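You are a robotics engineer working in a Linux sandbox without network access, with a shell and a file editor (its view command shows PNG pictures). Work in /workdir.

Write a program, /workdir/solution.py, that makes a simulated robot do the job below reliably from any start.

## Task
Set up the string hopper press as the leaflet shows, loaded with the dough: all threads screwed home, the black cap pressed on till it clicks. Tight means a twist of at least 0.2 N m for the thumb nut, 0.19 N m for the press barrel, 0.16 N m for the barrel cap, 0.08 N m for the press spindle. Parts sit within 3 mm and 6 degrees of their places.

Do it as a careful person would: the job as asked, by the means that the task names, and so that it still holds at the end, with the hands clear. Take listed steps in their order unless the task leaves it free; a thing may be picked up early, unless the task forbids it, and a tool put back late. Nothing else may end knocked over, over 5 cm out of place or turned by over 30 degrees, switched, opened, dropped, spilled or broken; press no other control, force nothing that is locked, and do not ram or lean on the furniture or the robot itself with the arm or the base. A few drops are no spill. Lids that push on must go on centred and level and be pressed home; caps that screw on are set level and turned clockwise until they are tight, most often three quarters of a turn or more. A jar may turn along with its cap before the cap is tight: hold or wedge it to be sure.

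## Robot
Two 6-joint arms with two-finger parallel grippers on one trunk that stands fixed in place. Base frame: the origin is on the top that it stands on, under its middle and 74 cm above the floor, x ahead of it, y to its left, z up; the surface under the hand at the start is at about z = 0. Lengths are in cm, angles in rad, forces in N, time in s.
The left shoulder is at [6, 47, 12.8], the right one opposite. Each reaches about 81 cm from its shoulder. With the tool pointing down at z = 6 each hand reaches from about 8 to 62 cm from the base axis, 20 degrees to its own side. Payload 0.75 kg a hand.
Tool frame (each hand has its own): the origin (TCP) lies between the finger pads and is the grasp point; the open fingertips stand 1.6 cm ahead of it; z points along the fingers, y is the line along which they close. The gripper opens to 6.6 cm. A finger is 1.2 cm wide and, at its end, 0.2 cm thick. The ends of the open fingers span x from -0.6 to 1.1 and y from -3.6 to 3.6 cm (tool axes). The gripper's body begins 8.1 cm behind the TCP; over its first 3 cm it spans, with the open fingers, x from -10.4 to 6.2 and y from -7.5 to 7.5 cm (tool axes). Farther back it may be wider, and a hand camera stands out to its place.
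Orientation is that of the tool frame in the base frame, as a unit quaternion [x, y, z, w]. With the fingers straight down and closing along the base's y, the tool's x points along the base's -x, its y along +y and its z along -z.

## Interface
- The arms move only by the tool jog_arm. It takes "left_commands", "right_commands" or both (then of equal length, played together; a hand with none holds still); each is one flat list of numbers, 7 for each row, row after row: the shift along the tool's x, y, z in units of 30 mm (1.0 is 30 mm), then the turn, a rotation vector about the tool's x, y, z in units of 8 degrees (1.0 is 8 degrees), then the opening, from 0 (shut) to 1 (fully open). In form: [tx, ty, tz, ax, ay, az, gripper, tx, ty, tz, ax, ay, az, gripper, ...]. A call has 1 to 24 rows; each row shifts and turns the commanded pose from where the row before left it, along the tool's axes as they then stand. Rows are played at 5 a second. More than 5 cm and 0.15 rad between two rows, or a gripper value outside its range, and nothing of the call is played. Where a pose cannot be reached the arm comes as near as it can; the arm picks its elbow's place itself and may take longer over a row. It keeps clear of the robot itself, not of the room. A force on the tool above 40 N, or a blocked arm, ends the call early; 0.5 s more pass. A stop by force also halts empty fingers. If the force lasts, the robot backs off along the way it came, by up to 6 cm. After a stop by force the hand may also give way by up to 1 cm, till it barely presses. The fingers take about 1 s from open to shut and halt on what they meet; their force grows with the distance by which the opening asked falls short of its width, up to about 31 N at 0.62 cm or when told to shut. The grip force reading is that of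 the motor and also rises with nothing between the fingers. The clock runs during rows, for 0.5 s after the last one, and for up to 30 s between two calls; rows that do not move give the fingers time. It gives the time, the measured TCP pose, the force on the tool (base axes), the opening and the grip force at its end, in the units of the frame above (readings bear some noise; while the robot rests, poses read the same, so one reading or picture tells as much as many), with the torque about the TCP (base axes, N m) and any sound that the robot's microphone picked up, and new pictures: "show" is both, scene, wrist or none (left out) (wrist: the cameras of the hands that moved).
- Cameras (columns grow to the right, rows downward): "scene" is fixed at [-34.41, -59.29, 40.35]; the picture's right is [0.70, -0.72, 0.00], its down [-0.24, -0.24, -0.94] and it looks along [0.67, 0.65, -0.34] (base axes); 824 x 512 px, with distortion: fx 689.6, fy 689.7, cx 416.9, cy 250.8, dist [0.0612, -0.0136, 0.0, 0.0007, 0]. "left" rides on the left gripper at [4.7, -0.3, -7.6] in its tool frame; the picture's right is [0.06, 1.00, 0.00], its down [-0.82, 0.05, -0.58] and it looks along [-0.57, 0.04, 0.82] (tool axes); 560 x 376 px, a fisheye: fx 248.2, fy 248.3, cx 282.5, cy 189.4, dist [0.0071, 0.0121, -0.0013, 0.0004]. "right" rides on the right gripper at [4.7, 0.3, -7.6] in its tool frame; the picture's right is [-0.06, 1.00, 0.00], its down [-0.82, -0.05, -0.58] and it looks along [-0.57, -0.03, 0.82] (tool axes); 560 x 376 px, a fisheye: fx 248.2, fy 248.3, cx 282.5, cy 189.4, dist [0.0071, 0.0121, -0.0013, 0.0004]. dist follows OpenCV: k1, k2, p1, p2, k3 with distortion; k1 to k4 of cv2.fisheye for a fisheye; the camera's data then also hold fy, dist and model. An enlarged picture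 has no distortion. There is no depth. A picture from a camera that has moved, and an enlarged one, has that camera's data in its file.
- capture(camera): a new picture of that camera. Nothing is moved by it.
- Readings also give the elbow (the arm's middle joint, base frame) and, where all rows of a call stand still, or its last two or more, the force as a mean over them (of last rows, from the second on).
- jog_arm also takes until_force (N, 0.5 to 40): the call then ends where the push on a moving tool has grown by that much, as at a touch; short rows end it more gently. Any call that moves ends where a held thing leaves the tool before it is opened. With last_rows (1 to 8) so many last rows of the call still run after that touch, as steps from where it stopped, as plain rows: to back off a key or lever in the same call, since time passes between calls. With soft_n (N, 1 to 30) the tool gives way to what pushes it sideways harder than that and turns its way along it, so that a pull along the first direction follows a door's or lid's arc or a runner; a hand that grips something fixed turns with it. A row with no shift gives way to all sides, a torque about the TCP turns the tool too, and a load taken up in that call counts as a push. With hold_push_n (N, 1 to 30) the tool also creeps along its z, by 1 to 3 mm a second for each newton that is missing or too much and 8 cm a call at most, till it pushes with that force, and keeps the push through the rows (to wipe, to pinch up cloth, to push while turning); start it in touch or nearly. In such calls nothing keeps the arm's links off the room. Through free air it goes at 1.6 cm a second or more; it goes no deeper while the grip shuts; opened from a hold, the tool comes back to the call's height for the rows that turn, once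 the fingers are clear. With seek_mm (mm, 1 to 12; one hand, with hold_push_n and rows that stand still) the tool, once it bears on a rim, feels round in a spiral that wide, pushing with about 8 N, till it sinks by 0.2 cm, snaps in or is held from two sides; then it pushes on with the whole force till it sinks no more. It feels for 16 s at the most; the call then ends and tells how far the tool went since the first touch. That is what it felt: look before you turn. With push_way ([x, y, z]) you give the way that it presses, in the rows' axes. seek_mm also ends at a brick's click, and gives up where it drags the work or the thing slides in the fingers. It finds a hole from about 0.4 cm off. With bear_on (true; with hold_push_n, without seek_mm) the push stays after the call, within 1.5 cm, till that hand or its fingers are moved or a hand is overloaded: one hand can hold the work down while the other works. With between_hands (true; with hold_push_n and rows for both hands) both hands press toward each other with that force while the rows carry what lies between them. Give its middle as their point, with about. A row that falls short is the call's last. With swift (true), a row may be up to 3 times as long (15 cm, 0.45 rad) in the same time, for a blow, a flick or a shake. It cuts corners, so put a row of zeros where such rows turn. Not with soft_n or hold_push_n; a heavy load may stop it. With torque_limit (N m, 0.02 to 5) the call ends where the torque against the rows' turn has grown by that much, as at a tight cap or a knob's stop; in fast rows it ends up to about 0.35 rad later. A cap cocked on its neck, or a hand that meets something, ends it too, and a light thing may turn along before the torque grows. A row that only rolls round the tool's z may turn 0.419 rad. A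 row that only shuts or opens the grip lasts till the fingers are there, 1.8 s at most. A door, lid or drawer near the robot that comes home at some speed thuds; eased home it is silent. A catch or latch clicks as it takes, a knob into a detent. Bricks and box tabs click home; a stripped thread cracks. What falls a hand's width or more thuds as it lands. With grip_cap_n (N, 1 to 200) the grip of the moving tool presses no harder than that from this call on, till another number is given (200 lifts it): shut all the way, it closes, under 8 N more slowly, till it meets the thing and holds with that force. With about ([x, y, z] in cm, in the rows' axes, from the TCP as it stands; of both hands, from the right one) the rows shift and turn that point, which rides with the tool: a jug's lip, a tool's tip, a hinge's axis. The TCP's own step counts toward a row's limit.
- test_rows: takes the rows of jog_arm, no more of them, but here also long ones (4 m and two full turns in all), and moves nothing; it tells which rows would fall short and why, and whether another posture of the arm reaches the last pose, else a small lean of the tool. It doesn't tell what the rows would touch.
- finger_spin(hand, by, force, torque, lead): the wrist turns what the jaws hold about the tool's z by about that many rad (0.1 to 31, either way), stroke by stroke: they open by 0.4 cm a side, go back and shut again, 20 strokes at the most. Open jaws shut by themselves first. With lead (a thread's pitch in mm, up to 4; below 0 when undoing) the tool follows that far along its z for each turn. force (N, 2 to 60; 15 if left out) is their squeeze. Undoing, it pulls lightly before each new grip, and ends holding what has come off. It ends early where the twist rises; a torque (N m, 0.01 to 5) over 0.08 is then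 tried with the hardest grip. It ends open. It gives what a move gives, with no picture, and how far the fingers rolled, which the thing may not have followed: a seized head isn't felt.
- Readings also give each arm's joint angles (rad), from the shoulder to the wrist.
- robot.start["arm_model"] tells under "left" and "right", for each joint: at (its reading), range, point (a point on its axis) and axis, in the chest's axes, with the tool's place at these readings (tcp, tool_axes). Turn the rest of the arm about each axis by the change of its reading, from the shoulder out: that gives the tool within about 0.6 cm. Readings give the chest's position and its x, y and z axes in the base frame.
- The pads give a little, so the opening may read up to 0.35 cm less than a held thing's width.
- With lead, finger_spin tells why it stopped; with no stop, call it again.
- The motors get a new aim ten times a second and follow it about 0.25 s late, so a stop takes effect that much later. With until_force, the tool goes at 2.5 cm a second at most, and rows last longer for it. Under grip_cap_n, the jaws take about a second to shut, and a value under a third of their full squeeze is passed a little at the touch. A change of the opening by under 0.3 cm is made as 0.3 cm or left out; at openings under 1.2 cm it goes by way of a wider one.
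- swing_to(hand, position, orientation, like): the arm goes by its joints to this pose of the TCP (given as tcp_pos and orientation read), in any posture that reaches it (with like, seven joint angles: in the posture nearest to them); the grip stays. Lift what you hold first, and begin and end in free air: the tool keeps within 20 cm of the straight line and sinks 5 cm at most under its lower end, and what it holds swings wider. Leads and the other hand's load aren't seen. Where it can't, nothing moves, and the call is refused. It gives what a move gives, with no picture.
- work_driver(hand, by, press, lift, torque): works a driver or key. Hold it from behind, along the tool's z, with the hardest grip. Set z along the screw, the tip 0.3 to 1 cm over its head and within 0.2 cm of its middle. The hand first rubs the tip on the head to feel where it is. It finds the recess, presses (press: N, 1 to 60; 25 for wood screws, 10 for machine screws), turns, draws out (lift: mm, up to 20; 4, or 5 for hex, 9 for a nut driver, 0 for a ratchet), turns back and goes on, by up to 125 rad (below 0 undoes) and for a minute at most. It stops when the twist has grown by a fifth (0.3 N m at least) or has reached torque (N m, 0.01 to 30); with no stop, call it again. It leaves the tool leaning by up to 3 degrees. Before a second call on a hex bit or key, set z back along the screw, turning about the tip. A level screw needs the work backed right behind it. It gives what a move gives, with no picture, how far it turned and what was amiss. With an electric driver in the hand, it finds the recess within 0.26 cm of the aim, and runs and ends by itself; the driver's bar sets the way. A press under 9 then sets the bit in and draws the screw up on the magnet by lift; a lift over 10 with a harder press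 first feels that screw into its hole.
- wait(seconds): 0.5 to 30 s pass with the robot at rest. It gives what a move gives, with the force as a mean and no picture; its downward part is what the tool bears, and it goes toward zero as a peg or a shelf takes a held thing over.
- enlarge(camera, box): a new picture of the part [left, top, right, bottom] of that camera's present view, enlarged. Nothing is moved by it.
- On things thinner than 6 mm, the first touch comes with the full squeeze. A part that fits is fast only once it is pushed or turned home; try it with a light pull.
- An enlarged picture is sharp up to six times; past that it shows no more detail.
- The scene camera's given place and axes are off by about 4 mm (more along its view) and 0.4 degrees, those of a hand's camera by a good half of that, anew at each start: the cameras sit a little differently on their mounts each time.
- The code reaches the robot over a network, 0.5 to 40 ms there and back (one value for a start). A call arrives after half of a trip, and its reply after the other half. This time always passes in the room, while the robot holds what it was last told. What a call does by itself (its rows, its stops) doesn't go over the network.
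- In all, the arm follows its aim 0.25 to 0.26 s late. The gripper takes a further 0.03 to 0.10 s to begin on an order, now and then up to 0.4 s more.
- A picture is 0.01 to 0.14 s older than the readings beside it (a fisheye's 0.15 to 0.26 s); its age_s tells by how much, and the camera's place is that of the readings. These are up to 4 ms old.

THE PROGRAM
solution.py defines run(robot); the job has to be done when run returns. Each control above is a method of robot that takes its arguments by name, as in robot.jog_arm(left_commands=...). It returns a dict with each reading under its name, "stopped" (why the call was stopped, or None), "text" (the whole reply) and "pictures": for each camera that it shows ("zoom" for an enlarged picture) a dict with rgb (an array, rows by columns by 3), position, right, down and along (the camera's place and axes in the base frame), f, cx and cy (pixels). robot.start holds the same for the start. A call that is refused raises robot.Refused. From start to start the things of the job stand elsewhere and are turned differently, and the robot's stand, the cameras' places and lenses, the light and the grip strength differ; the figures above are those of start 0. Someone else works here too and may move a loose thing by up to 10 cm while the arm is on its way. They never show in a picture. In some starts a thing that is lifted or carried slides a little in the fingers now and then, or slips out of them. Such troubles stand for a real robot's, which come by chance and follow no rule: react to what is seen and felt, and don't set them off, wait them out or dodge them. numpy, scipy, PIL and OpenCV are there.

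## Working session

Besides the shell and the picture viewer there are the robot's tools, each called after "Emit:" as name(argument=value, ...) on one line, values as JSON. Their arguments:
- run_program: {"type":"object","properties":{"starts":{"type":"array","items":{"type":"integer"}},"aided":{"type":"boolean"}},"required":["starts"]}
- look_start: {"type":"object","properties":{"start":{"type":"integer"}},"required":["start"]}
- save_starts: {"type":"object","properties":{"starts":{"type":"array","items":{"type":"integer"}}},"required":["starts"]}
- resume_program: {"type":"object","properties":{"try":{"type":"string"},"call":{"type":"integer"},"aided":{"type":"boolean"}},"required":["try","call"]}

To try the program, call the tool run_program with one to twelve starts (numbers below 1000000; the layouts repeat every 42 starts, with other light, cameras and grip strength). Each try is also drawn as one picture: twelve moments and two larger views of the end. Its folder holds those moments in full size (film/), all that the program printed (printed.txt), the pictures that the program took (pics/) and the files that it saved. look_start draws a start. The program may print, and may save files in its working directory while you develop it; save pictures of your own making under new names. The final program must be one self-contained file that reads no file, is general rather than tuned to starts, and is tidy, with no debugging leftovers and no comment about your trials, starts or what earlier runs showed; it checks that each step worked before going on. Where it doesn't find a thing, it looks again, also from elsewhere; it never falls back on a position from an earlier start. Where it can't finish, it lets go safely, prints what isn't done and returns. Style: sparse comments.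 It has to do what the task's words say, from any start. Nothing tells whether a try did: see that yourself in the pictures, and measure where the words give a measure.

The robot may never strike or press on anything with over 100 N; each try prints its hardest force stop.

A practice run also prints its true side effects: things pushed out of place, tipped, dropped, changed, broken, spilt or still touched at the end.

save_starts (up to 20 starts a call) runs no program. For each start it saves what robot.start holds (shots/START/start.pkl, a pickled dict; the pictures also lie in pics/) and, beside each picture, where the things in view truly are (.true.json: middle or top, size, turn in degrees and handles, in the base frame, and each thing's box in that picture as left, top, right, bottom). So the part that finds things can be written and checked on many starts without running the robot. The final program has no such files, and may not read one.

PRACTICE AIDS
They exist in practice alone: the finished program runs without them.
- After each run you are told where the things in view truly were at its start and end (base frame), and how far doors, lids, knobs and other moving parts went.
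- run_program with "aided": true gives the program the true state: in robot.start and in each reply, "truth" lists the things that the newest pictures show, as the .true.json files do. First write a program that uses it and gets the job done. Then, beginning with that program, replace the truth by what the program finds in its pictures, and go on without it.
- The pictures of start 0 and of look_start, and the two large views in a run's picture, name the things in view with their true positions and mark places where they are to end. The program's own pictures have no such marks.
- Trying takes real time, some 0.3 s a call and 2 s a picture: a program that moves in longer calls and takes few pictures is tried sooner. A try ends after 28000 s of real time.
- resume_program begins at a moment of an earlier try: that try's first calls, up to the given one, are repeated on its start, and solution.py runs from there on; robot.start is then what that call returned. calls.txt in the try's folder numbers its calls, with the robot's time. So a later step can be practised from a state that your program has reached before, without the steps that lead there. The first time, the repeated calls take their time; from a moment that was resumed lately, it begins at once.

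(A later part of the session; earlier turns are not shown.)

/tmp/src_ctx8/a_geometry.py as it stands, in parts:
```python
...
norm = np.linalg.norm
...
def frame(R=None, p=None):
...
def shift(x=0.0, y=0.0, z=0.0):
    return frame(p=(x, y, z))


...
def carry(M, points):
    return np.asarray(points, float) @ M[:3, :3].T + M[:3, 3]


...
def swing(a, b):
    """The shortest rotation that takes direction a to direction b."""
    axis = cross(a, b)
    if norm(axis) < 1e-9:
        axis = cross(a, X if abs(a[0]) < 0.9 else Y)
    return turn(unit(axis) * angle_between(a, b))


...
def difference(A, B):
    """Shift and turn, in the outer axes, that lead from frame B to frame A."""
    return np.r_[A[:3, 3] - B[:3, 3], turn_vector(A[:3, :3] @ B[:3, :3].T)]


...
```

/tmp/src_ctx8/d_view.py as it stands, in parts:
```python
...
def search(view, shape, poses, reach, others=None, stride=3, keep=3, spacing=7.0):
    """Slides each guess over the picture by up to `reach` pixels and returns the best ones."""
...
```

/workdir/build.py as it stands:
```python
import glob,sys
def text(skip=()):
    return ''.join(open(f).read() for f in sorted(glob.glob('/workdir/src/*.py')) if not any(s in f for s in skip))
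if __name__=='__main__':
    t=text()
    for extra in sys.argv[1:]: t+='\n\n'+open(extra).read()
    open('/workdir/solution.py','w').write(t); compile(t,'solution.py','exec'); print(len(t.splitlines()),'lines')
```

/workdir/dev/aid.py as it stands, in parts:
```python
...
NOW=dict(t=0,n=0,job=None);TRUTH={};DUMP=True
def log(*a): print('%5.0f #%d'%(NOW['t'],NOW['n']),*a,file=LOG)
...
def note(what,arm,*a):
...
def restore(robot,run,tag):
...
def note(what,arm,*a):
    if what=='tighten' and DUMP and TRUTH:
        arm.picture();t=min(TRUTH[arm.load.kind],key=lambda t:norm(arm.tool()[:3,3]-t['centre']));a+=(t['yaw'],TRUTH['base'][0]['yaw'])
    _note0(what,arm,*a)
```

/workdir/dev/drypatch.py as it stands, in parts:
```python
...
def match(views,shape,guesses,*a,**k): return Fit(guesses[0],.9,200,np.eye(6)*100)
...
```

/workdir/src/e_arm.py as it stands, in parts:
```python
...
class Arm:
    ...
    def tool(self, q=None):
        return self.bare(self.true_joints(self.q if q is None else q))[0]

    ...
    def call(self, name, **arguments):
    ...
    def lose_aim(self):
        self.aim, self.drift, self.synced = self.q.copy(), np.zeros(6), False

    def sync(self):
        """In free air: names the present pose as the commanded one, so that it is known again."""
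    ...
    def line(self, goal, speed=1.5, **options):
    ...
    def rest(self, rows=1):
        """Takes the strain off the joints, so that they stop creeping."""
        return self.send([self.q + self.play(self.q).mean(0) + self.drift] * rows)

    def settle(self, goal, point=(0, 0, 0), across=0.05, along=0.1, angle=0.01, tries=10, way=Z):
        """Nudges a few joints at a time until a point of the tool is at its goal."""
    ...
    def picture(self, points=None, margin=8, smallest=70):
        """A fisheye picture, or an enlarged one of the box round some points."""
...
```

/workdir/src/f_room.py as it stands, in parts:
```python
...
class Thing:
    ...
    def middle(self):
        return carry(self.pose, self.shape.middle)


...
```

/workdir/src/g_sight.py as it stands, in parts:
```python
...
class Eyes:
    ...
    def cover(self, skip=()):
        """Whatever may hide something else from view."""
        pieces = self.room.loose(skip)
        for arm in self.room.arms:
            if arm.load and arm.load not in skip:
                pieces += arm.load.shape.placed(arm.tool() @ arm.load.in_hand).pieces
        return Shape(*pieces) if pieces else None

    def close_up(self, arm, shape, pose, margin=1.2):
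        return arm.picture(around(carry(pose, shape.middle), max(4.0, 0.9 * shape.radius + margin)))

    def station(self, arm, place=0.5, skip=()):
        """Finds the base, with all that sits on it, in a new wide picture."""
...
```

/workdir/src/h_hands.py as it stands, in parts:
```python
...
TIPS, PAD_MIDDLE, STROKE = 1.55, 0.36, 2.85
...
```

```bash
cd /workdir && sed -n '/===== steel disc/,$p' runs/028_start27/log.txt | cut -c1-170 | head -90; ls runs/028_start27 | grep -E "fit_1[3-9].*jpg|looks" | tr '\n' ' '
```

```text
 1307 #1345 ===== steel disc
 1307 #1345 SAVED steel disc tests 199 cpu 142 rss 576
 1325 #1354 study steel disc r 0.72 n487 [0.1  0.06 0.17] [-0.1  0.3  0. ] ERR [0.35 0.1  0.08] tilt 0/0
 1338 #1360 steel disc r 0.89 n410 [0.   0.05 0.03] [ 0.1 -0.  -0. ] ERR [0.35 0.15 0.12] tilt 0/0
 1341 #1362 settled r off [ 0.02  0.03 -0.03] [-0.1 -0.1  0.1] gap 5.25 sq 0.0 F [1. 0. 4.]
 1342 #1363 rested r off [ 0.03  0.03 -0.02] [-0.1 -0.1 -0. ] gap 5.25 sq 0.1 F [-1. -3. -2.]
 1343 #1364 grip r off [ 0.08  0.08 -0.01] [-0.  -0.2  0.3] gap 3.85 sq 17.8 F [-0. -1. -0.]
 1346 #1367 held steel disc r 0.83 n369 [0.01 0.01 0.01] [-0.2  0.1  0.1] 
 1346 #1367 held steel disc r 0.83 n369 [0.01 0.01 0.01] [-0.2  0.1  0. ] 
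 1350 #1370 station r 0.56 n591 [ 0.01  0.1  -0.06] [ 0.1 -0.2 -0.1] ERR [-0.12 -0.02  0.03] tilt 0/0 dyaw 0
 1350 #1371 mate r 0.66 n471 [-0.01  0.    0.06] [ 0.  -0.1  0.2] 
 1350 #1372 held steel disc r 0.77 n381 [-0.   -0.   -0.01] [-0.1  0.1 -0. ] 
 1350 #1372 held steel disc r 0.77 n381 [-0.   -0.   -0.01] [-0.1  0.1 -0. ] 
 1353 #1373   !! stopped in row 6 (right hand): the held thing left the tool; the commanded pose is now the []
 1353 #1373 TROUBLE the right arm was stopped: stopped in row 6 (right hand): the held thing left the tool; the commanded pose is 
 1353 #1374 not held: gap 0.0
 1394 #1400 looks 2 cpu 147
 1441 #1429 looks 4 cpu 151
 1508 #1488 board l 0.92 n647 [-0.04  0.02 -0.02] [-0.  0. -0.] 
 1508 #1488 board r 0.80 n701 [ 0.02 -0.04 -0.  ] [-0.   0.   0.1] 
 1508 #1488 found wheel 1.70 [ 34. -21.   2.] ERR [0.26 0.19 0.04] tilt 0/0 dyaw 0
 1508 #1488 found barrel 1.68 [ 44. -17.   5.] ERR [0.23 0.05 0.07] tilt 0/0
 1508 #1488 found cap 1.63 [ 39. -31.   3.] ERR [0.23 0.08 0.14] tilt 0/0
 1508 #1488 found piston 1.48 [ 22. -38.   3.] ERR [0.39 0.02 0.23] tilt 1/0
 1508 #1488 found spindle 1.47 [ 23. -29.   3.] ERR [0.21 0.04 0.34] tilt 80/80
 1508 #1488 found dough 1.32 [ 31. -34.   3.] ERR [ 0.32 -0.11  0.03] tilt 0/0
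 1508 #1488 found black cap 1.28 [ 49. -35.   2.] ERR [ 0.41  0.11 -0.  ] tilt 0/0
 1508 #1488 looks 16 cpu 166
 1612 #1548 looks 6 cpu 175
 1673 #1587 looks 6 cpu 181
 1710 #1609 looks 1 cpu 185
 1765 #1643 found steel disc 1.17 [ 44. -17.   3.] ERR [ 24.65 -19.76  -5.55] tilt 180/0
 1765 #1643 looks 3 cpu 191
 1765 #1643 looks 0 cpu 191
 1782 #1652 study steel disc r 0.46 n93 [ 0.54  0.18 -0.68] [-162.3   -2.8   14.1] ERR [ 25.28 -19.73  -5.18] tilt 20/0
 1796 #1657 steel disc r 0.41 n123 [-0.01  0.05  0.06] [-3.2  2.6  1.4] ERR [ 25.3  -19.65  -5.11] tilt 19/0
 1804 #1663 settled r off [ 0.11  0.05 -0.06] [ 0.1 -0.2  0.2] gap 5.30 sq 0.1 F [-0.  0. -4.]
 1804 #1664 rested r off [0.22 0.05 0.04] [ 0.2 -0.6  0.4] gap 5.33 sq 1.0 F [-9. -6. -1.]
 1806 #1666 not held: gap 4.76
 1808 #1667 TROUBLE the fingers missed the steel disc
 1821 #1676 study steel disc r 0.40 n119 [-0.09  0.02  0.5 ] [  2.7  -1.7 -10.4] ERR [ 25.16 -19.67  -4.62] tilt 20/0
 1833 #1681 steel disc r 0.39 n207 [ 0.01  0.01 -0.07] [3.3 2.8 0.5] ERR [ 25.2  -19.69  -4.7 ] tilt 24/0
 1840 #1687 settled r off [ 0.08 -0.    0.04] [ 0.1 -0.2  0.7] gap 5.30 sq 0.0 F [-7. -4. -2.]
 1841 #1688 rested r off [ 0.13 -0.01  0.11] [ 0.1 -0.3  0.8] gap 5.30 sq 0.1 F [-6. -3. -1.]
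 1843 #1690 not held: gap 0.0
 1845 #1691 TROUBLE the fingers missed the steel disc
 1863 #1701 study steel disc r 0.33 n67 [-1.28  0.22  0.36] [-16.9  -6.6  -2. ] ERR [ 23.86 -19.33  -4.29] tilt 6/0
 1896 #1729 looks 8 cpu 205
 1928 #1757 looks 6 cpu 209
 1999 #1816 board l 0.92 n649 [ 0.02 -0.01 -0.03] [-0.  0.  0.] 
 1999 #1816 board r 0.71 n711 [-0.01 -0.11 -0.04] [-0.   0.   0.3] 
 1999 #1816 found wheel 1.68 [ 34. -21.   2.] ERR [0.35 0.08 0.01] tilt 0/0 dyaw 0
 1999 #1816 found barrel 1.61 [ 42. -17.   5.] ERR [0.42 0.02 0.17] tilt 1/0
 1999 #1816 found cap 1.60 [ 39. -31.   3.] ERR [0.25 0.08 0.15] tilt 0/0
 1999 #1816 found piston 1.49 [ 22. -38.   3.] ERR [0.41 0.06 0.29] tilt 1/0
 1999 #1816 found spindle 1.38 [ 23. -29.   3.] ERR [0.26 0.07 0.42] tilt 80/80
 1999 #1816 found black cap 1.30 [ 49. -35.   2.] ERR [0.42 0.13 0.03] tilt 0/0
 1999 #1816 found dough 1.29 [ 31. -34.   3.] ERR [0.35 0.02 0.07] tilt 0/0
 1999 #1816 looks 16 cpu 227
 2104 #1875 looks 6 cpu 238
 2168 #1915 looks 6 cpu 244
 2205 #1938 looks 2 cpu 249
 2260 #1973 looks 4 cpu 255
 2335 #2022 looks 6 cpu 262
 2341 #2023 TROUBLE the steel disc is nowhere to be seen
 2372 #2050 looks 7 cpu 266
 2403 #2074 looks 3 cpu 270
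 2474 #2134 board l 0.93 n647 [-0.01 -0.02 -0.01] [-0.  0. -0.] 
 2474 #2134 board r 0.74 n702 [ 0.04  0.06 -0.01] [-0.  -0.  -0.2] 
 2474 #2134 found wheel 1.66 [ 34. -21.   2.] ERR [0.32 0.06 0.02] tilt 0/0 dyaw 0
 2474 #2134 found barrel 1.64 [ 42. -17.   5.] ERR [0.38 0.   0.14] tilt 0/0
 2474 #2134 found cap 1.63 [ 39. -31.   3.] ERR [0.22 0.08 0.15] tilt 0/0
 2474 #2134 found piston 1.48 [ 22. -38.   3.] ERR [0.34 0.04 0.26] tilt 1/0
 2474 #2134 found spindle 1.45 [ 23. -29.   3.] ERR [0.22 0.06 0.46] tilt 80/80
 2474 #2134 found dough 1.33 [ 31. -34.   3.] ERR [ 0.31 -0.    0.08] tilt 0/0
 2474 #2134 found black cap 1.27 [ 49. -35.   2.] ERR [0.39 0.13 0.04] tilt 0/0
 2474 #2134 looks 15 cpu 285
 2559 #2183 looks 6 cpu 294
 2621 #2223 looks 6 cpu 300
 2658 #2246 looks 2 cpu 304
 2701 #2274 Traceback (most recent call last):
  File "solution.py", line 2635, in run
    job.persist(lambda doubt: job.attempt(left[0], doubt), 8);left.pop(0)
    ~~~~~~~~~~~^^^^^^^^^^^^^^^^^^^^^^^^^^^^^^^^^^^^^^^^^^^^^^
  File "solution.py", line 2518, in persist
    return action(doubt)
  File "solution.py", line 2635, in <lambda>
    job.persist(lambda doubt: job.attempt(left[0], doubt), 8);left.pop(0)
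                              ~~~~~~~~~~~^^^^^^^^^^^^^^^^
  File "solution.py", line 2504, in attempt
fit_1345.jpg fit_1345b.jpg fit_1354.jpg fit_1360.jpg fit_1367.jpg fit_1367b.jpg fit_1371.jpg fit_1372.jpg fit_1372b.jpg fit_1374.jpg fit_1652.jpg fit_1657.jpg fit_1666.jpg fit_1676.jpg fit_1681.jpg fit_1690.jpg fit_1701.jpg looks_0152.pkl looks_0642.pkl looks_0878.pkl looks_1400.pkl looks_1429.pkl looks_1488.pkl looks_1548.pkl looks_1587.pkl looks_1609.pkl looks_1643.pkl looks_1729.pkl looks_1757.pkl looks_1816.pkl looks_1875.pkl looks_1915.pkl looks_1938.pkl looks_1973.pkl looks_2022.pkl looks_2050.pkl looks_2074.pkl looks_2134.pkl looks_2183.pkl looks_2223.pkl looks_2246.pkl 
```

View /workdir/runs/028_start27/film.png

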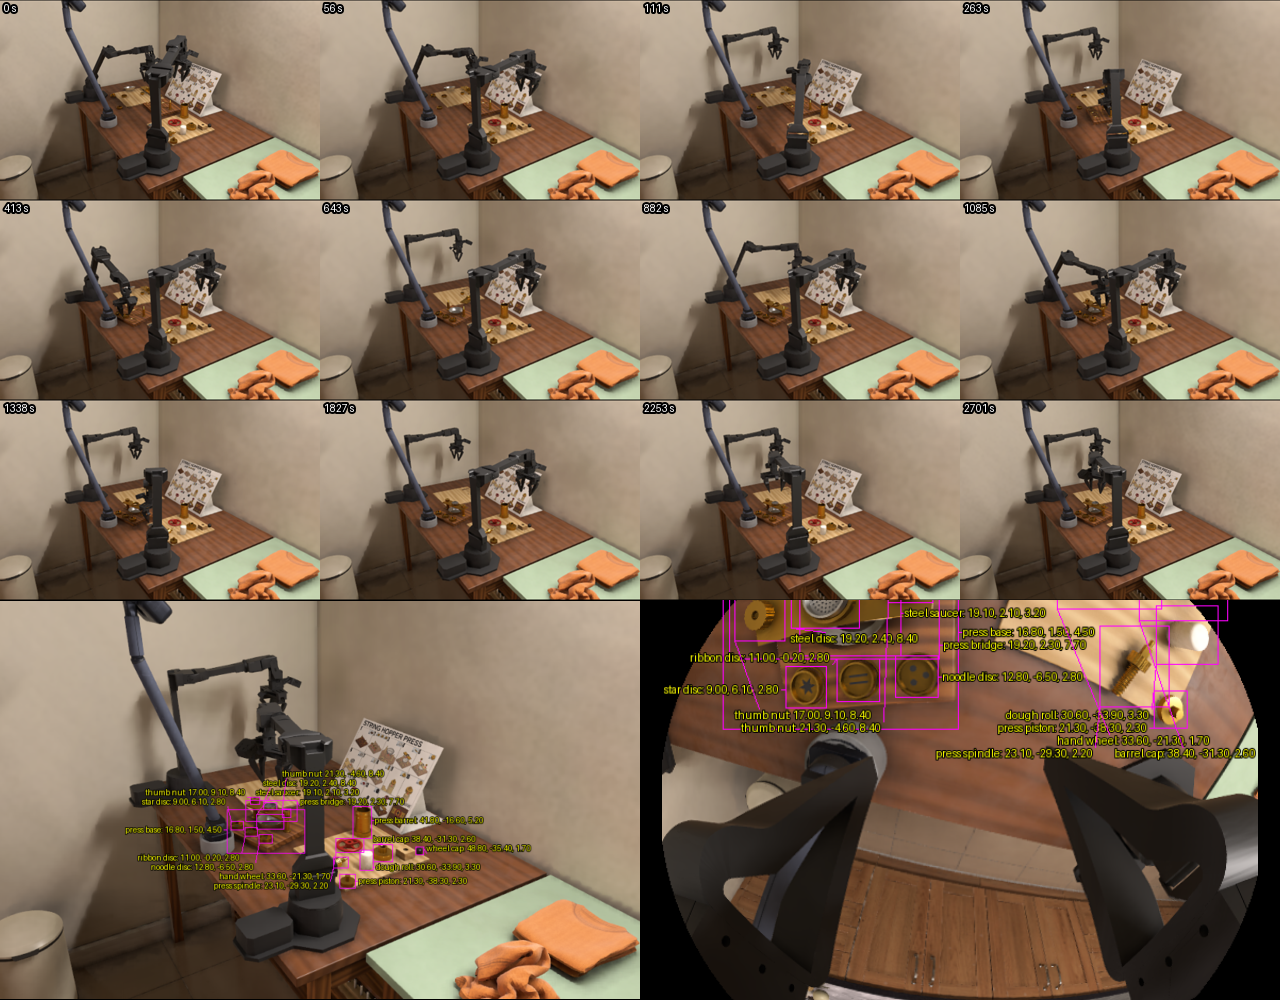

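```bash
cd /workdir && grep -B6 -A14 "left the tool;.*\[\]" runs/028_start22/log.txt | cut -c1-150; echo; grep -m1 -B6 -A14 "left the tool;.*\[\]" runs/028_start27/log.txt | cut -c1-150; echo;  grep -m1 -B8 -A16 "left the tool;.*\[\]" runs/028_start20/log.txt | cut -c1-150
```

```text
  546 #449 bridge l 0.61 n438 [-0.    0.03 -0.03] [-0.2 -0.  -0.2] ERR [-0.17 -0.03  0.15] tilt 0/0 dyaw 0
  556 #457 settled l off [-0.04  0.01  0.01] [ 0.4  0.2 -0. ] gap 6.54 sq 0.0 F [ 7. -2.  1.]
  556 #458 rested l off [-0.05  0.01  0.04] [ 0.4  0.2 -0. ] gap 6.54 sq 0.0 F [-0.  0. -2.]
  558 #459 grip l off [-0.05 -0.01  0.05] [0.5 0.2 0. ] gap 5.56 sq 32.4 F [ 1.  0. -0.]
  560 #462 held bridge l 0.61 n546 [ 0.1  0.  -0. ] [-0.4 -0.4  0.1] 
  560 #462 held bridge l 0.61 n546 [ 0.1   0.   -0.01] [-0.4 -0.4  0.1] 
  563 #463   !! stopped in row 9 (left hand): the held thing left the tool; the commanded pose is now the  []
  563 #463 TROUBLE the left arm was stopped: stopped in row 9 (left hand): the held thing left the tool; the commanded pose is no
  563 #464 not held: gap 0.0
  596 #493 found bridge 1.62 [42. 24.  2.] ERR [-0.21 -0.    0.06] tilt 5/5
  596 #493 looks 7 cpu 111
  614 #502 study bridge l 0.46 n1186 [ 0.1  -0.01  0.2 ] [-0.2  1.3 -0.1] ERR [-0.1  -0.01  0.27] tilt 5/5
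  635 #512 study second nut l 0.07 n191 [0.04 0.2  0.48] [1. 0. 0.] ERR [-2.    0.16  0.03] tilt 0/42
  669 #538 found nut 1.29 [48. 23.  2.] ERR [-0.1   0.06 -0.11] tilt 42/42
  669 #538 looks 5 cpu 120
  686 #547 study second nut l 0.45 n250 [ 0.07 -0.01  0.31] [-0.3  0.1  0. ] ERR [-0.03  0.05  0.2 ] tilt 43/42
  694 #549 relay l [46. 10.  0.] [0. 0. 1.] second nut (1.2, 1.2, 2.75, 0.85, 31, 1.3, False)
  700 #553 second nut l 0.31 n259 [-0.06 -0.01 -0.28] [ 0.4 -0.6  0. ] ERR [-0.1   0.04 -0.07] tilt 42/42
  706 #557 settled l off [-0.05 -0.02 -0.03] [ 0.1  0.4 -0.1] gap 4.09 sq 0.0 F [ 7. -1.  0.]
  706 #558 rested l off [-0.06  0.03 -0.06] [ 0.3  0.3 -0.3] gap 4.09 sq 0.0 F [-7.  3. -0.]
  708 #559 grip l off [-0.06  0.04 -0.07] [ 0.4  0.3 -0.2] gap 2.69 sq 33.2 F [-1.  1. -0.]

  574 #607 bridge l 0.66 n452 [-0.01  0.08 -0.19] [ 0.2 -0.1  0.1] ERR [-0.06  0.02  0.15] tilt 0/0 dyaw -0
  577 #609 settled l off [-0.08  0.06  0.03] [-0.1 -0.2 -0.3] gap 6.60 sq 0.1 F [ 1. -0.  4.]
  578 #610 rested l off [-0.06  0.06  0.01] [-0.3 -0.2 -0.2] gap 6.60 sq 0.0 F [ 4. -3. -1.]
  579 #611 grip l off [-0.09  0.07 -0.  ] [-0.2 -0.2 -0.3] gap 5.59 sq 23.8 F [ 5. -3.  1.]
  582 #614 held bridge l 0.71 n571 [-0.02 -0.    0.01] [ 0.  -0.2 -0.1] 
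  582 #614 held bridge l 0.71 n571 [-0.02 -0.    0.01] [ 0.  -0.3 -0.1] 
  586 #615   !! stopped in row 11 (left hand): the held thing left the tool; the commanded pose is now the []
  586 #615 TROUBLE the left arm was stopped: stopped in row 11 (left hand): the held thing left the tool; the commanded pose is n
  586 #616 not held: gap 0.0
  619 #642 found bridge 1.62 [39. 19.  2.] ERR [ 0.09 -0.04  0.03] tilt 0/0 dyaw 0
  619 #642 looks 3 cpu 114
  635 #651 study bridge l 0.57 n1116 [-0.    0.06  0.08] [-0.3 -0.   0.1] ERR [0.09 0.02 0.11] tilt 0/0 dyaw 0
  649 #657 bridge l 0.70 n448 [-0.02  0.04 -0.06] [ 0.1 -0.2  0.1] ERR [0.07 0.07 0.05] tilt 0/0 dyaw 0
  652 #659 settled l off [ 0.06  0.04 -0.06] [-0.2 -0.   0.2] gap 6.60 sq 0.1 F [ 1. -1.  4.]
  653 #660 rested l off [ 0.09  0.04 -0.1 ] [-0.3  0.   0.2] gap 6.60 sq 0.0 F [ 2. -2. -1.]
  654 #661 grip l off [ 0.09  0.04 -0.1 ] [-0.3  0.   0.1] gap 5.59 sq 24.2 F [ 2. -2. -0.]
  656 #664 held bridge l 0.68 n534 [-0.   -0.    0.01] [-0.3 -0.2 -0.1] 
  656 #664 held bridge l 0.68 n534 [-0.   -0.    0.01] [-0.3 -0.2 -0.1] 
  662 #667 station l 0.57 n351 [ 0.05 -0.03 -0.01] [-0.2 -0.   0.1] ERR [-0.19 -0.08 -0.04] tilt 0/0 dyaw 0
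  662 #668 mate l 0.78 n151 [ 0.02 -0.05 -0.01] [-0.  0.  0.] 
  662 #669 held bridge l 0.70 n542 [-0.   -0.    0.02] [-0.  -0.2  0.3] 

 1829 #1729 ===== spindle
 1829 #1729 SAVED spindle tests 282 cpu 162 rss 473
 1846 #1738 study spindle r 0.53 n529 [-0.31 -0.02 -0.69] [ -0.5 -14.9   2.3] ERR [0.   0.09 0.15] tilt 81/80
 1856 #1746 relay r [ 46.04 -21.54   1.52] [-0.49  0.85  0.17] spindle (3.2, 3.2, 1.35, 0.405, 31, 1.3, False)
 1865 #1750 spindle r 0.56 n308 [ 0.03  0.06 -0.09] [-1.7  2.2 -0.7] ERR [0.02 0.14 0.07] tilt 81/80
 1873 #1757 settled r off [-0.03  0.06  0.05] [-0.5 -0.2  0.3] gap 2.70 sq 0.0 F [-8. -5. -1.]
 1873 #1758 rested r off [-0.04  0.11  0.13] [-0.5 -0.1  0.3] gap 2.70 sq 0.1 F [-0. -1.  0.]
 1875 #1759 grip r off [-0.04  0.26  0.09] [-0.2 -0.2  0.4] gap 1.13 sq 22.8 F [2. 1. 1.]
 1877 #1760   !! stopped in row 4 (right hand): the held thing left the tool; the commanded pose is now the []
 1877 #1760 TROUBLE the right arm was stopped: stopped in row 4 (right hand): the held thing left the tool; the commanded pose is 
 1877 #1761 not held: gap 0.0
 1910 #1786 found spindle 1.36 [ 49. -25.   2.] ERR [0.04 0.03 0.16] tilt 81/80
 1910 #1786 looks 3 cpu 173
 1928 #1795 study spindle r 0.58 n544 [ 0.    0.01 -0.05] [-3.2  2.2 -0.6] ERR [0.04 0.04 0.11] tilt 81/80
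 1944 #1801 spindle r 0.44 n217 [-0.05 -0.07 -0.24] [ 2.1 -1.9  0. ] ERR [-0.03 -0.05 -0.1 ] tilt 80/80
 1952 #1808 settled r off [ 0.01 -0.02 -0.06] [ 0.4 -0.2 -0.2] gap 4.10 sq 0.0 F [ 2.  1. -1.]
 1953 #1809 rested r off [-0.07 -0.07 -0.22] [ 0.2 -0.1 -0.2] gap 4.10 sq 0.0 F [12.  3. -0.]
 1954 #1810 grip r off [-0.05 -0.06 -0.25] [ 0.2 -0.1 -0.3] gap 2.66 sq 23.2 F [2. 0. 0.]
 1957 #1813 held spindle r 0.46 n107 [ 0.04 -0.   -0.05] [ 0.3 -0.8  2.5] 
 1957 #1813 held spindle r 0.53 n109 [ 0.06 -0.   -0.08] [ 0.6 -0.8  2.1] 
 1965 #1823 station r 0.52 n351 [-0.21 -0.2   0.16] [ 0.2  0.7 -0.1] ERR [ 0.03 -0.52  0.08] tilt 0/0 dyaw 0
 1965 #1824 mate r 0.64 n443 [0.07 0.01 0.07] [ 0.2 -0.2 -0. ] 
 1965 #1825 held spindle r 0.48 n150 [ 0.05  0.02 -0.07] [-0.2  0.2 -0. ] 
 1965 #1825 held spindle r 0.47 n150 [ 0.05  0.03 -0.08] [-0.9  0.2  0.8] 
 1972 #1831 held spindle r 0.55 n150 [0.02 0.04 0.  ] [-1.1  0.9 -0.3] 
```

```bash
cd /workdir && cat dev/tight.py; grep -m22 "tighten" runs/028_start1/log.txt | cut -c1-150
```

```text
import sys,glob,re
for f in sorted(glob.glob(f'runs/{sys.argv[1]}/log.txt')):
    step=None;T=[]
    for l in open(f):
        if '=====' in l: step=l.split('===== ')[1].strip()
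        m=re.search(r'tighten .* q5 (\S+) T (\S+) gap \S+ sq (\S+)',l)
        if m: T.append((float(m[1]),float(m[2]),m[3]))
        m=re.search(r'height \[\s*(\S+)\s+(\S+)\s*\]',l)
        if m and T: print(f[9:-8],step,'h',m[1],'turns',m[2],'sq',T[-1][2],'dq %.2f'%(T[-1][0]-T[0][0]),' '.join('%.2f'%t[1] for t in T));T=[]
  819 #809 tighten [   1. -167. -109.] z 9.41 q5 1.39 T 0.13 gap 2.65 sq 33 [-1.  4. -7.]
  820 #811 tighten [   2. -169. -109.] z 9.43 q5 1.42 T 0.09 gap 2.65 sq 33 [-0.  1. -5.]
  820 #813 tighten [   3. -170. -109.] z 9.42 q5 1.44 T 0.10 gap 2.65 sq 32 [ 0. -3. -4.]
  821 #815 tighten [   4. -172. -109.] z 9.41 q5 1.46 T 0.13 gap 2.65 sq 33 [-0. -2. -4.]
  822 #817 tighten [   5. -173. -109.] z 9.40 q5 1.49 T 0.18 gap 2.65 sq 33 [ 0. -2. -3.]
  823 #819 tighten [   6. -174. -109.] z 9.40 q5 1.51 T 0.19 gap 2.65 sq 33 [-0.  0. -4.]
  824 #821 tighten [   7. -176. -109.] z 9.40 q5 1.54 T 0.16 gap 2.65 sq 33 [-1.  1. -5.]
  824 #823 tighten [   8. -177. -109.] z 9.41 q5 1.56 T 0.17 gap 2.65 sq 32 [-1.  1. -4.]
  825 #825 tighten [   9. -178. -109.] z 9.41 q5 1.58 T 0.19 gap 2.65 sq 32 [-2.  3. -6.]
  826 #827 tighten [  10. -179. -109.] z 9.43 q5 1.61 T 0.23 gap 2.65 sq 33 [-1.  2. -6.]
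  827 #829 tighten [  11.  180. -109.] z 9.44 q5 1.63 T 0.23 gap 2.65 sq 33 [-1.  0. -5.]
  828 #831 tighten [  12.  179. -109.] z 9.44 q5 1.66 T 0.26 gap 2.65 sq 33 [-0.  1. -5.]
  828 #833 tighten [  13.  178. -109.] z 9.44 q5 1.68 T 0.25 gap 2.65 sq 34 [ 0.  0. -5.]
  829 #835 tighten [  14.  177. -109.] z 9.45 q5 1.71 T 0.30 gap 2.65 sq 33 [-1. -1. -6.]
  830 #837 tighten [  15.  176. -109.] z 9.44 q5 1.73 T 0.29 gap 2.65 sq 33 [ 0. -0. -5.]
  831 #839 tighten [  16.  175. -109.] z 9.44 q5 1.75 T 0.30 gap 2.65 sq 33 [-1. -0. -5.]
  845 #855 tighten [   1.  171. -109.] z 9.42 q5 -2.84 T 0.24 gap 2.65 sq 33 [  0.  -2. -10.]
  846 #857 tighten [   2.  170. -109.] z 9.42 q5 -2.83 T 0.45 gap 2.65 sq 33 [ -1.  -1. -10.]
  846 #859 tighten [   3.  169. -109.] z 9.42 q5 -2.81 T 0.44 gap 2.65 sq 33 [ 0. -4. -9.]
 1067 #1027 tighten [   1. -177. -109.] z 9.72 q5 1.58 T 0.21 gap 2.65 sq 33 [ 0. -2. -7.]
 1068 #1029 tighten [   2. -177. -109.] z 9.73 q5 1.58 T 0.38 gap 2.65 sq 33 [ 0. -1. -6.]
 1069 #1031 tighten [   3. -178. -109.] z 9.73 q5 1.61 T 0.44 gap 2.65 sq 33 [ 0.  0. -6.]
```

```bash
cd /workdir && cat > dev/tight.py <<'EOF'
import sys,glob,re
for f in sorted(glob.glob(f'runs/{sys.argv[1]}/log.txt')):
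    step=None;T=[]
    for l in open(f):
        if '=====' in l: step=l.split('===== ')[1].strip()
        m=re.search(r'tighten \[(.*)\] .* q5 (\S+) T (\S+) gap \S+ sq (\S+)',l)
        if m: T.append((float(m[2]),float(m[3]),m[4],[float(x) for x in m[1].split()]))
        m=re.search(r'height \[\s*(\S+)\s+(\S+)\s*\]',l)
        if m and T:
            y=''
            if len(T[0][3])>1: y='dyaw %d base %d'%((T[0][3][1]-T[-1][3][1]+180)%360-180,T[0][3][2]-T[-1][3][2])
            if len(sys.argv)<3 or re.search(sys.argv[2],step): print(f[14:-8],step[:8],'h',m[1],'t',m[2],'sq',T[-1][2],'dq %.0f'%((T[-1][0]-T[0][0])*57.3),y,'|',' '.join('%d'%round(100*t[1]) for t in T))
            T=[]
EOF
python dev/tight.py '028*' nut;  python dev/tight.py '028*' 'barrel|cap|spin'
```

```text
1 first nu h -0.04 t 6.04 sq 33 dq 21 dyaw 18 base 0 | 13 9 10 13 18 19 16 17 19 23 23 26 25 30 29 30
1 first nu h -0.05 t 6.04 sq 33 dq 2 dyaw 2 base 0 | 24 45 44
1 second n h 0.11 t 6.09 sq 33 dq 3 dyaw 2 base 0 | 21 38 44 48
20 first nu h 0.08 t 6.09 sq 23 dq 21 dyaw 3 base 0 | 9 24 25 33 43 41 32 40 31 34 33 35 33 29 27 25
20 second n h 0.32 t 6.07 sq 23 dq 21 dyaw 10 base 0 | 15 26 26 25 33 37 35 35 42 40 40 37 38 35 31 34
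22 first nu h 0.06 t 6. sq 34 dq 22 dyaw 0 base 0 | 23 28 36 34 32 36 27 28 20 15 19 15 12 13 8 0
22 second n h 0.06 t 5.96 sq 34 dq 8 dyaw 1 base 0 | -2 9 19 22 23 37 43 48
23 first nu h 0.07 t 5.97 sq 30 dq 21 dyaw 10 base 0 | 16 24 26 25 25 25 32 34 34 32 33 42 26 36 33 31
23 second n h 0.18 t 6.01 sq 30 dq 21 dyaw 2 base 0 | 7 13 13 21 29 30 32 41 38 32 32 30 34 30 17 10
24 first nu h 0.02 t 5.99 sq 33 dq 10 dyaw 2 base 0 | -4 12 22 24 32 32 41 45 46
24 second n h 0.08 t 6.02 sq 33 dq 9 dyaw 0 base 0 | 10 26 30 43 41 41 46 44
25 first nu h 0. t 5.99 sq 33 dq 21 dyaw 3 base 0 | 4 21 21 25 26 26 31 34 36 33 34 3 24 44 23 25
25 second n h 0.07 t 5.98 sq 33 dq 10 dyaw 0 base 0 | -3 12 17 22 27 31 35 40 50
26 first nu h -0.05 t 6.03 sq 33 dq 21 dyaw 16 base 0 | 18 20 17 20 20 23 24 25 30 32 31 37 41 33 46 45
26 second n h 0.08 t 5.97 sq 33 dq 9 dyaw 7 base 0 | 8 25 31 28 35 38 48 49
27 first nu h -0.04 t 5.99 sq 24 dq 22 dyaw 1 base 0 | 5 12 18 19 22 29 27 30 27 31 30 27 4 6 9 11
27 second n h 0.21 t 6.05 sq 24 dq 22 dyaw 1 base 0 | 22 23 25 25 25 21 18 21 15 16 15 12 7 9 1 7
27 second n h 0.3 t 6.05 sq 24 dq 22 dyaw 1 base 0 | 26 28 26 21 25 20 18 14 14 2 8 5 8 8 0 18
27 second n h 0.3 t 6.06 sq 24 dq 22 dyaw 0 base 0 | 24 21 23 23 24 17 16 13 12 8 12 2 0 4 9 14
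27 second n h 0.24 t 6.06 sq 25 dq 22 dyaw 1 base 0 | 23 29 24 19 20 18 19 20 13 13 11 9 4 2 14 7
27 second n h 0.32 t 6.07 sq 23 dq 22 dyaw 0 base 0 | 19 25 27 21 24 20 17 16 15 17 10 7 7 -6 6 15
27 second n h 0.15 t 6.08 sq 24 dq 22 dyaw 1 base 0 | 28 27 27 26 21 21 18 16 15 13 14 6 10 0 9 12
1 barrel h 0.13 t 2.95 sq 30 dq 21 dyaw 13 base 1 | 14 24 22 29 26 31 29 31 33 39 34 36 29 26 22 42
1 cap h -0.15 t 2.93 sq 33 dq 19 dyaw 18 base 0 | 16 24 24 26 27 33 35 35 35 24 35 32 36 34 43
1 spindle h 0.18 t 5.01 sq 34 dq 13 dyaw 13 base 0 | 11 18 17 15 18 20 16 23 22 20 30
20 barrel h 0.29 t 3. sq 22 dq 21 dyaw 9 base 0 | 17 30 27 31 32 30 28 26 24 17 13 23 37 36 38 40
20 cap h 0.2 t 3.05 sq 23 dq 16 dyaw 14 base 0 | 12 27 28 27 30 28 33 31 35 35 34 39 37
20 spindle h 0.22 t 5.06 sq 23 dq 5 dyaw 5 base 0 | 12 20 19 16 37
22 barrel h 0.38 t 2.95 sq 31 dq 21 dyaw 11 base 0 | 16 16 20 20 28 28 21 27 24 12 12 16 32 28 31 35
22 cap h -0.08 t 3.02 sq 34 dq 19 dyaw 17 base 0 | 11 21 24 29 27 29 31 32 28 35 34 38 34 38 38
22 spindle h 0.23 t 5.02 sq 32 dq 9 dyaw 9 base 0 | 12 22 18 21 16 19 26 35
23 barrel h 0.24 t 2.99 sq 28 dq 20 dyaw 19 base 1 | 10 12 19 18 22 17 25 29 26 26 29 29 37 36 39 39
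23 cap h 0.01 t 2.97 sq 30 dq 21 dyaw 17 base 0 | 14 24 27 21 29 27 26 30 30 30 33 35 35 34 35 40
23 spindle h 0.28 t 5.06 sq 30 dq 21 dyaw 12 base 0 | 14 15 15 17 17 19 14 17 19 19 15 17 13 16 3 9
24 barrel h 0.17 t 2.95 sq 33 dq 18 dyaw 18 base 0 | 17 23 29 25 30 29 31 38 39 39 42 37 43 39 51
24 cap h 0.12 t 3.02 sq 34 dq 15 dyaw 13 base 0 | 15 21 28 30 31 34 32 32 35 34 34 38 39
24 spindle h 0.09 t 4.99 sq 33 dq 18 dyaw 16 base 0 | 13 15 14 19 13 21 19 20 17 24 22 21 25 26
25 barrel h 0.04 t 2.95 sq 33 dq 19 dyaw 18 base 1 | 10 29 25 28 27 31 34 34 33 41 39 40 40 42 43
25 cap h -0.03 t 2.95 sq 32 dq 19 dyaw 16 base 0 | 7 28 26 26 27 30 24 32 35 37 36 32 38 34 47
25 spindle h 0.17 t 4.96 sq 33 dq 7 dyaw 4 base 0 | 7 21 19 19 30 27
26 barrel h 0.37 t 2.95 sq 31 dq 21 dyaw 12 base 0 | 12 26 27 29 28 30 33 28 32 25 17 19 29 37 38 38
26 cap h -0.12 t 2.97 sq 33 dq 21 dyaw 18 base 1 | 14 22 24 24 28 28 25 29 30 27 33 32 35 32 36 39
26 spindle h 0.09 t 4.95 sq 33 dq 5 dyaw 4 base 0 | 17 22 19 20 51
```

```bash
cd /workdir && cat > dev/exp_nut.py <<'EOF'
def yaw_of(arm):
    arm.picture();return min(TRUTH['nut'],key=lambda t:norm(arm.tool()[:3,3]-t['centre']))['yaw']
def run(robot):
  try:
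    NOW['job']=job=restore(robot,'028_start27','steel disc');room,hands,eyes=job.room,job.hands,job.eyes
    thing=room.things['second nut'];arm=min(job.arms,key=lambda a:norm(a.tool()[:3,3]-thing.middle()))
    log(arm.hand,arm.tool()[:3,3],thing.middle())
    arm.sync();eyes.station(arm);axis=room.base[:3,:3]
    def sweep(n,step,tag):
        y0=yaw_of(arm);T=[];F=[]
        for k in range(n): arm.roll(step);T.append(arm.twist);F.append(arm.force)
        arm.roll(-T[-1]/10)
        log('SWEEP',tag,'sq %.0f gap %.2f'%(arm.squeeze,arm.gap),'dyaw',y0-yaw_of(arm),'|',' '.join('%d'%round(100*t) for t in T),np.mean(F,0).round())
    def hold(x,past):
        grip,views=thing.grip,[]
        pose=frame(axis,carry(thing.pose,(0,0,grip.height)))@shift(z=-grip.height)
        for roll in (np.pi-2.0,-2.0):
            arm.roll(roll-arm.q[5]);views.append(eyes.close_up(arm,thing.shape,pose))
        fit=match(views,thing.shape,[pose],0.2,(0.004,0.004,0.1),eyes.cover([thing]));thing.pose,tool=fit.pose,arm.tool()
        goal=frame(swing(tool[:3,2],-axis[:,2])@tool[:3,:3],carry(fit.pose,(0,0,grip.height)))@shift(-x,0,past-TIPS)
        if norm(difference(goal,tool)[:3])>0.8: arm.line(goal,0.5)
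        arm.settle(goal,(0,0,1),0.05,0.08,0.015);note('centred',arm,goal);arm.rest()
    def let():
        arm.rest();arm.grip(4.1,rows=2);arm.sync()
    arm.grip(4.1,200)
    hold(0.07,0.85);sweep(10,0.025,'free');sweep(10,-0.025,'free back')
    for x,past in [(0.07,0.85),(0.36,0.85),(0.07,1.1),(0.36,1.1),(0.36,0.5),(0.6,1.1)]:
        hold(x,past);arm.grip(0,200,2);arm.rest(2);sweep(28,0.025,(x,past));let()
    hold(0.2,1.0);arm.grip(0,200,2);y0=yaw_of(arm);arm.roll(2.0,0.4);log('FAST',y0-yaw_of(arm),arm.twist);let()
    hold(0.07,1.0);y0=yaw_of(arm)
    r=arm.call('finger_spin',hand=arm.hand,by=1.5,force=60,torque=0.5);log(r['text']);log('SPIN',y0-yaw_of(arm));arm.lose_aim();arm.sync();arm.grip(4.1,200)
    hold(0.07,1.0);arm.grip(0,200,2);arm.rest(2)
    for step,n in((-0.035,26),(0.035,30)):
        out=[]
        for k in range(n): arm.roll(step);out.append('%d:%d'%(yaw_of(arm),round(100*arm.twist)))
        log('TRACE',' '.join(out))
    let()
  except Exception: log(traceback.format_exc())
EOF
python build.py dev/aid.py dev/exp_nut.py; sed -n 1340,1347p runs/028_start27/calls.txt | cut -c1-120
```

```text
2700 lines
1340 1303.3 s jog_arm
1341 1304.1 s swing_to
1342 1306.2 s jog_arm
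1343 1307.1 s jog_arm
1344 1307.1 s capture
1345 1307.3 s enlarge
1346 1313.1 s jog_arm
1347 1313.8 s jog_arm
```

Emit:
resume_program(try="028_start27", call=1345, aided=true)

```text
start 27: the program ran to its end; ended at 1635 s after 468 calls; force stops 0; side effects: none; picture: runs/029_start27/film.png
truly, at the start (base frame, cm): press base middle [38.5, 1.5, 4.5], turned -93.0 degrees; steel saucer middle [34.7, 43.5, 1.7], turned 71.0 degrees; press bridge middle [45.3, 31.7, 2.6], turned -92.0 degrees; steel disc middle [19.6, -17.7, 1.5], turned 6.0 degrees; star disc middle [18.4, 38.4, 1.0], turned -117.0 degrees; ribbon disc middle [24.9, 32.1, 1.5], turned 19.0 degrees; noodle disc middle [14.4, 16.9, 0.6], turned -165.0 degrees; dough roll middle [30.6, -33.8, 3.3], turned -123.0 degrees; press piston middle [21.3, -38.2, 2.3], turned -52.0 degrees; hand wheel middle [33.6, -21.3, 1.7], turned -89.0 degrees; thumb nut middle [38.1, 28.4, 1.8], turned -132.0 degrees; thumb nut middle [47.0, 17.4, 1.8], turned -174.0 degrees; press barrel middle [43.6, -17.3, 5.2], turned 91.0 degrees; barrel cap middle [38.4, -31.3, 2.6], turned -163.0 degrees; press spindle middle [22.4, -31.6, 2.2], turned 156.0 degrees; wheel cap middle [48.8, -35.3, 1.7], turned -38.0 degrees
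truly, at the end (base frame, cm): press base middle [14.6, 5.4, 4.5], turned -76.0 degrees; steel saucer middle [16.9, 5.9, 3.2], turned -169.0 degrees; press bridge middle [16.9, 6.1, 7.7], turned 104.0 degrees; steel disc middle [19.6, -17.8, 1.5], turned 6.0 degrees; star disc middle [7.0, 10.5, 2.8], turned -136.0 degrees; ribbon disc middle [8.5, 4.0, 2.8], turned -76.0 degrees; noodle disc middle [10.0, -2.4, 2.8], turned -77.0 degrees; dough roll middle [30.6, -33.9, 3.3], turned -123.0 degrees; press piston middle [21.3, -38.3, 2.3], turned -51.0 degrees; hand wheel middle [33.6, -21.3, 1.7], turned -89.0 degrees; thumb nut middle [15.2, 13.0, 8.4], turned 90.0 degrees; thumb nut middle [18.6, -1.0, 8.4], turned 160.0 degrees; press barrel middle [43.6, -17.3, 5.2], turned 91.0 degrees; barrel cap middle [38.4, -31.3, 2.6], turned -162.0 degrees; press spindle middle [23.1, -29.3, 2.2], turned 81.0 degrees; wheel cap middle [48.8, -35.4, 1.7], turned -38.0 degrees
```

```bash
cd /workdir; cut -c1-420 runs/029_start27/log.txt
```

```text
    0 #1345 left [21.57 -4.66 12.85] [21.64 -4.59  8.49]
    0 #1346 station l 0.53 n744 [0.09 0.06 0.01] [ 0.5 -0.4 -0.5] ERR [-0.06 -0.1   0.11] tilt 0/0 dyaw -0
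 1316 #1353 centred l off [-0.05  0.01  0.02] [ 0.1 -0.   0. ] gap 4.03 sq 0.1 F [-2.  6. -3.]
 1325 #1367 SWEEP free sq 0 gap 4.03 dyaw 0.0 | 4 1 2 3 0 0 2 2 -4 0 [ 0.  0. -1.]
 1333 #1380 SWEEP free back sq 0 gap 4.03 dyaw 0.0 | 3 -3 -5 -2 -5 -3 -4 0 -5 -2 [ 0. -1. -0.]
 1340 #1386 centred l off [-0.01  0.01 -0.  ] [-0.1 -0.2 -0.1] gap 4.03 sq 0.1 F [-1.  5. -3.]
 1364 #1420 SWEEP (0.07, 0.85) sq 24 gap 2.55 dyaw 1.0 | 12 4 5 11 18 20 24 30 31 41 31 29 27 28 25 24 17 9 17 10 14 16 19 22 21 24 23 19 [-2. -0.  2.]
 1374 #1430 centred l off [ 0.    0.02 -0.06] [0.  0.1 0. ] gap 4.13 sq 0.0 F [ 2. -9.  2.]
 1398 #1464 SWEEP (0.36, 0.85) sq 24 gap 2.65 dyaw 2.0 | 14 12 7 4 9 11 16 29 30 37 37 32 33 28 27 25 23 20 23 24 16 15 11 8 6 11 12 21 [ 1. -2.  1.]
 1406 #1472 centred l off [-0.02  0.03 -0.08] [-0.3 -0.   0.1] gap 4.16 sq 0.2 F [  2. -11.   6.]
 1430 #1506 SWEEP (0.07, 1.1) sq 24 gap 2.60 dyaw 2.0 | 16 7 9 8 6 5 13 9 28 30 29 40 34 30 31 27 26 27 25 5 10 13 13 16 16 23 24 25 [-1. -1.  1.]
 1442 #1518 centred l off [ 0.03  0.02 -0.03] [ 0.1 -0.   0. ] gap 4.11 sq 0.0 F [-3.  8. -4.]
 1466 #1552 SWEEP (0.36, 1.1) sq 24 gap 2.60 dyaw 2.0 | 9 9 11 9 3 7 10 15 25 27 30 37 37 34 34 29 30 32 25 17 14 13 16 14 20 25 28 23 [ 1.  1. -0.]
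 1480 #1567 centred l off [ 0.02 -0.03  0.07] [-0.2 -0.   0.1] gap 4.11 sq 0.1 F [-2.  4.  2.]
 1504 #1601 SWEEP (0.36, 0.5) sq 24 gap 2.63 dyaw 2.0 | 17 15 15 12 12 6 5 4 9 12 22 26 31 36 37 31 31 33 32 30 28 26 12 11 15 24 17 20 [ 1. -0. -0.]
 1512 #1609 centred l off [-0.01  0.03  0.05] [ 0.3 -0.1  0.1] gap 4.11 sq 0.1 F [ 0. -2. -1.]
 1536 #1642   !! stopped in row 1 (left hand): the held thing left the tool; the commanded pose is now the  []
 1536 #1643 SWEEP (0.6, 1.1) sq 13 gap 0.00 dyaw 2.0 | 14 18 17 14 3 7 9 6 15 18 25 25 22 22 24 26 22 21 7 12 11 13 9 15 19 17 8 15 [ 2. -1.  0.]
 1555 #1661 centred l off [1.41 0.31 0.34] [-0.5 -0.8  1.2] gap 3.93 sq 0.0 F [ 15. -17.  12.]
 1559 #1666 FAST 0.0 0.042714083941664344
 1576 #1683 centred l off [-0.4  -0.07  0.09] [-0.1  0.3 -0.5] gap 4.00 sq 0.1 F [-3. 11. -4.]
 1580 #1686   !! the jaws are shut, and hold nothing []
 1580 #1686 time_s: 1579.5
left_tcp_pos: [20.45, -5.29, 8.78]
left_orientation: [-0.325, 0.945, 0.001, 0.032]
left_ft_force: [1.2, -4.9, 1.2]
left_mean force: [1.87, -5.81, 1.8]
left_torque: [-0.13, 0.01, -0.03]
left_finger_gap: 0.0
left_finger_force: 19.5
left_joint angles: [1.325, 0.731, 0.0, 0.923, -0.063, 1.494, 1.991]
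left_elbow: [12.0, 23.31, 31.18]
right_tcp_pos: [39.4, -40.47, 27.47]
right_orientation: [0.02, 1.0, -0.014, 0.0]
right_ft_force: [0.7, 0.1, 0.4]
right_mean force: [-0.2, 0.01, -0.04]
right_torque: [0.03, 0.01, -0.02]
right_finger_gap: 6.55
right_finger_force: 0.0
right_joint angles: [0.209, -0.049, 0.0, 1.473, -0.028, 1.724, 0.244]
right_elbow: [10.4, -46.09, 43.11]
chest position: [0.0, 0.02, 12.79]
chest axes: [[1.0, 0.0, 0.0], [0.0, 1.0, 0.0], [0.0, 0.0, 1.0]]
fingers rolled: 0.0
strokes: 0
stopped: the jaws are shut, and hold nothing
 1580 #1687 SPIN 0.0
 1589 #1696 centred l off [ 0.01  0.04 -0.06] [-0.4 -0.2  0.1] gap 4.06 sq 0.0 F [ 1. -2.  1.]
 1611 #1751 TRACE 160:-2 160:-3 160:-3 160:-1 160:-4 160:-2 160:1 160:-3 160:-3 160:-2 160:1 160:-3 160:-2 160:1 160:-1 160:-3 160:-2 160:-3 160:0 160:-2 160:-4 160:-4 160:-2 160:-3 160:0 160:1
 1633 #1811 TRACE 160:1 160:2 160:2 160:1 160:5 160:0 160:2 160:1 160:0 160:-1 160:4 160:3 160:3 160:2 160:2 160:1 160:1 160:0 160:4 160:0 160:1 160:1 160:4 160:-4 160:2 160:0 160:1 160:-1 160:0 160:2
```

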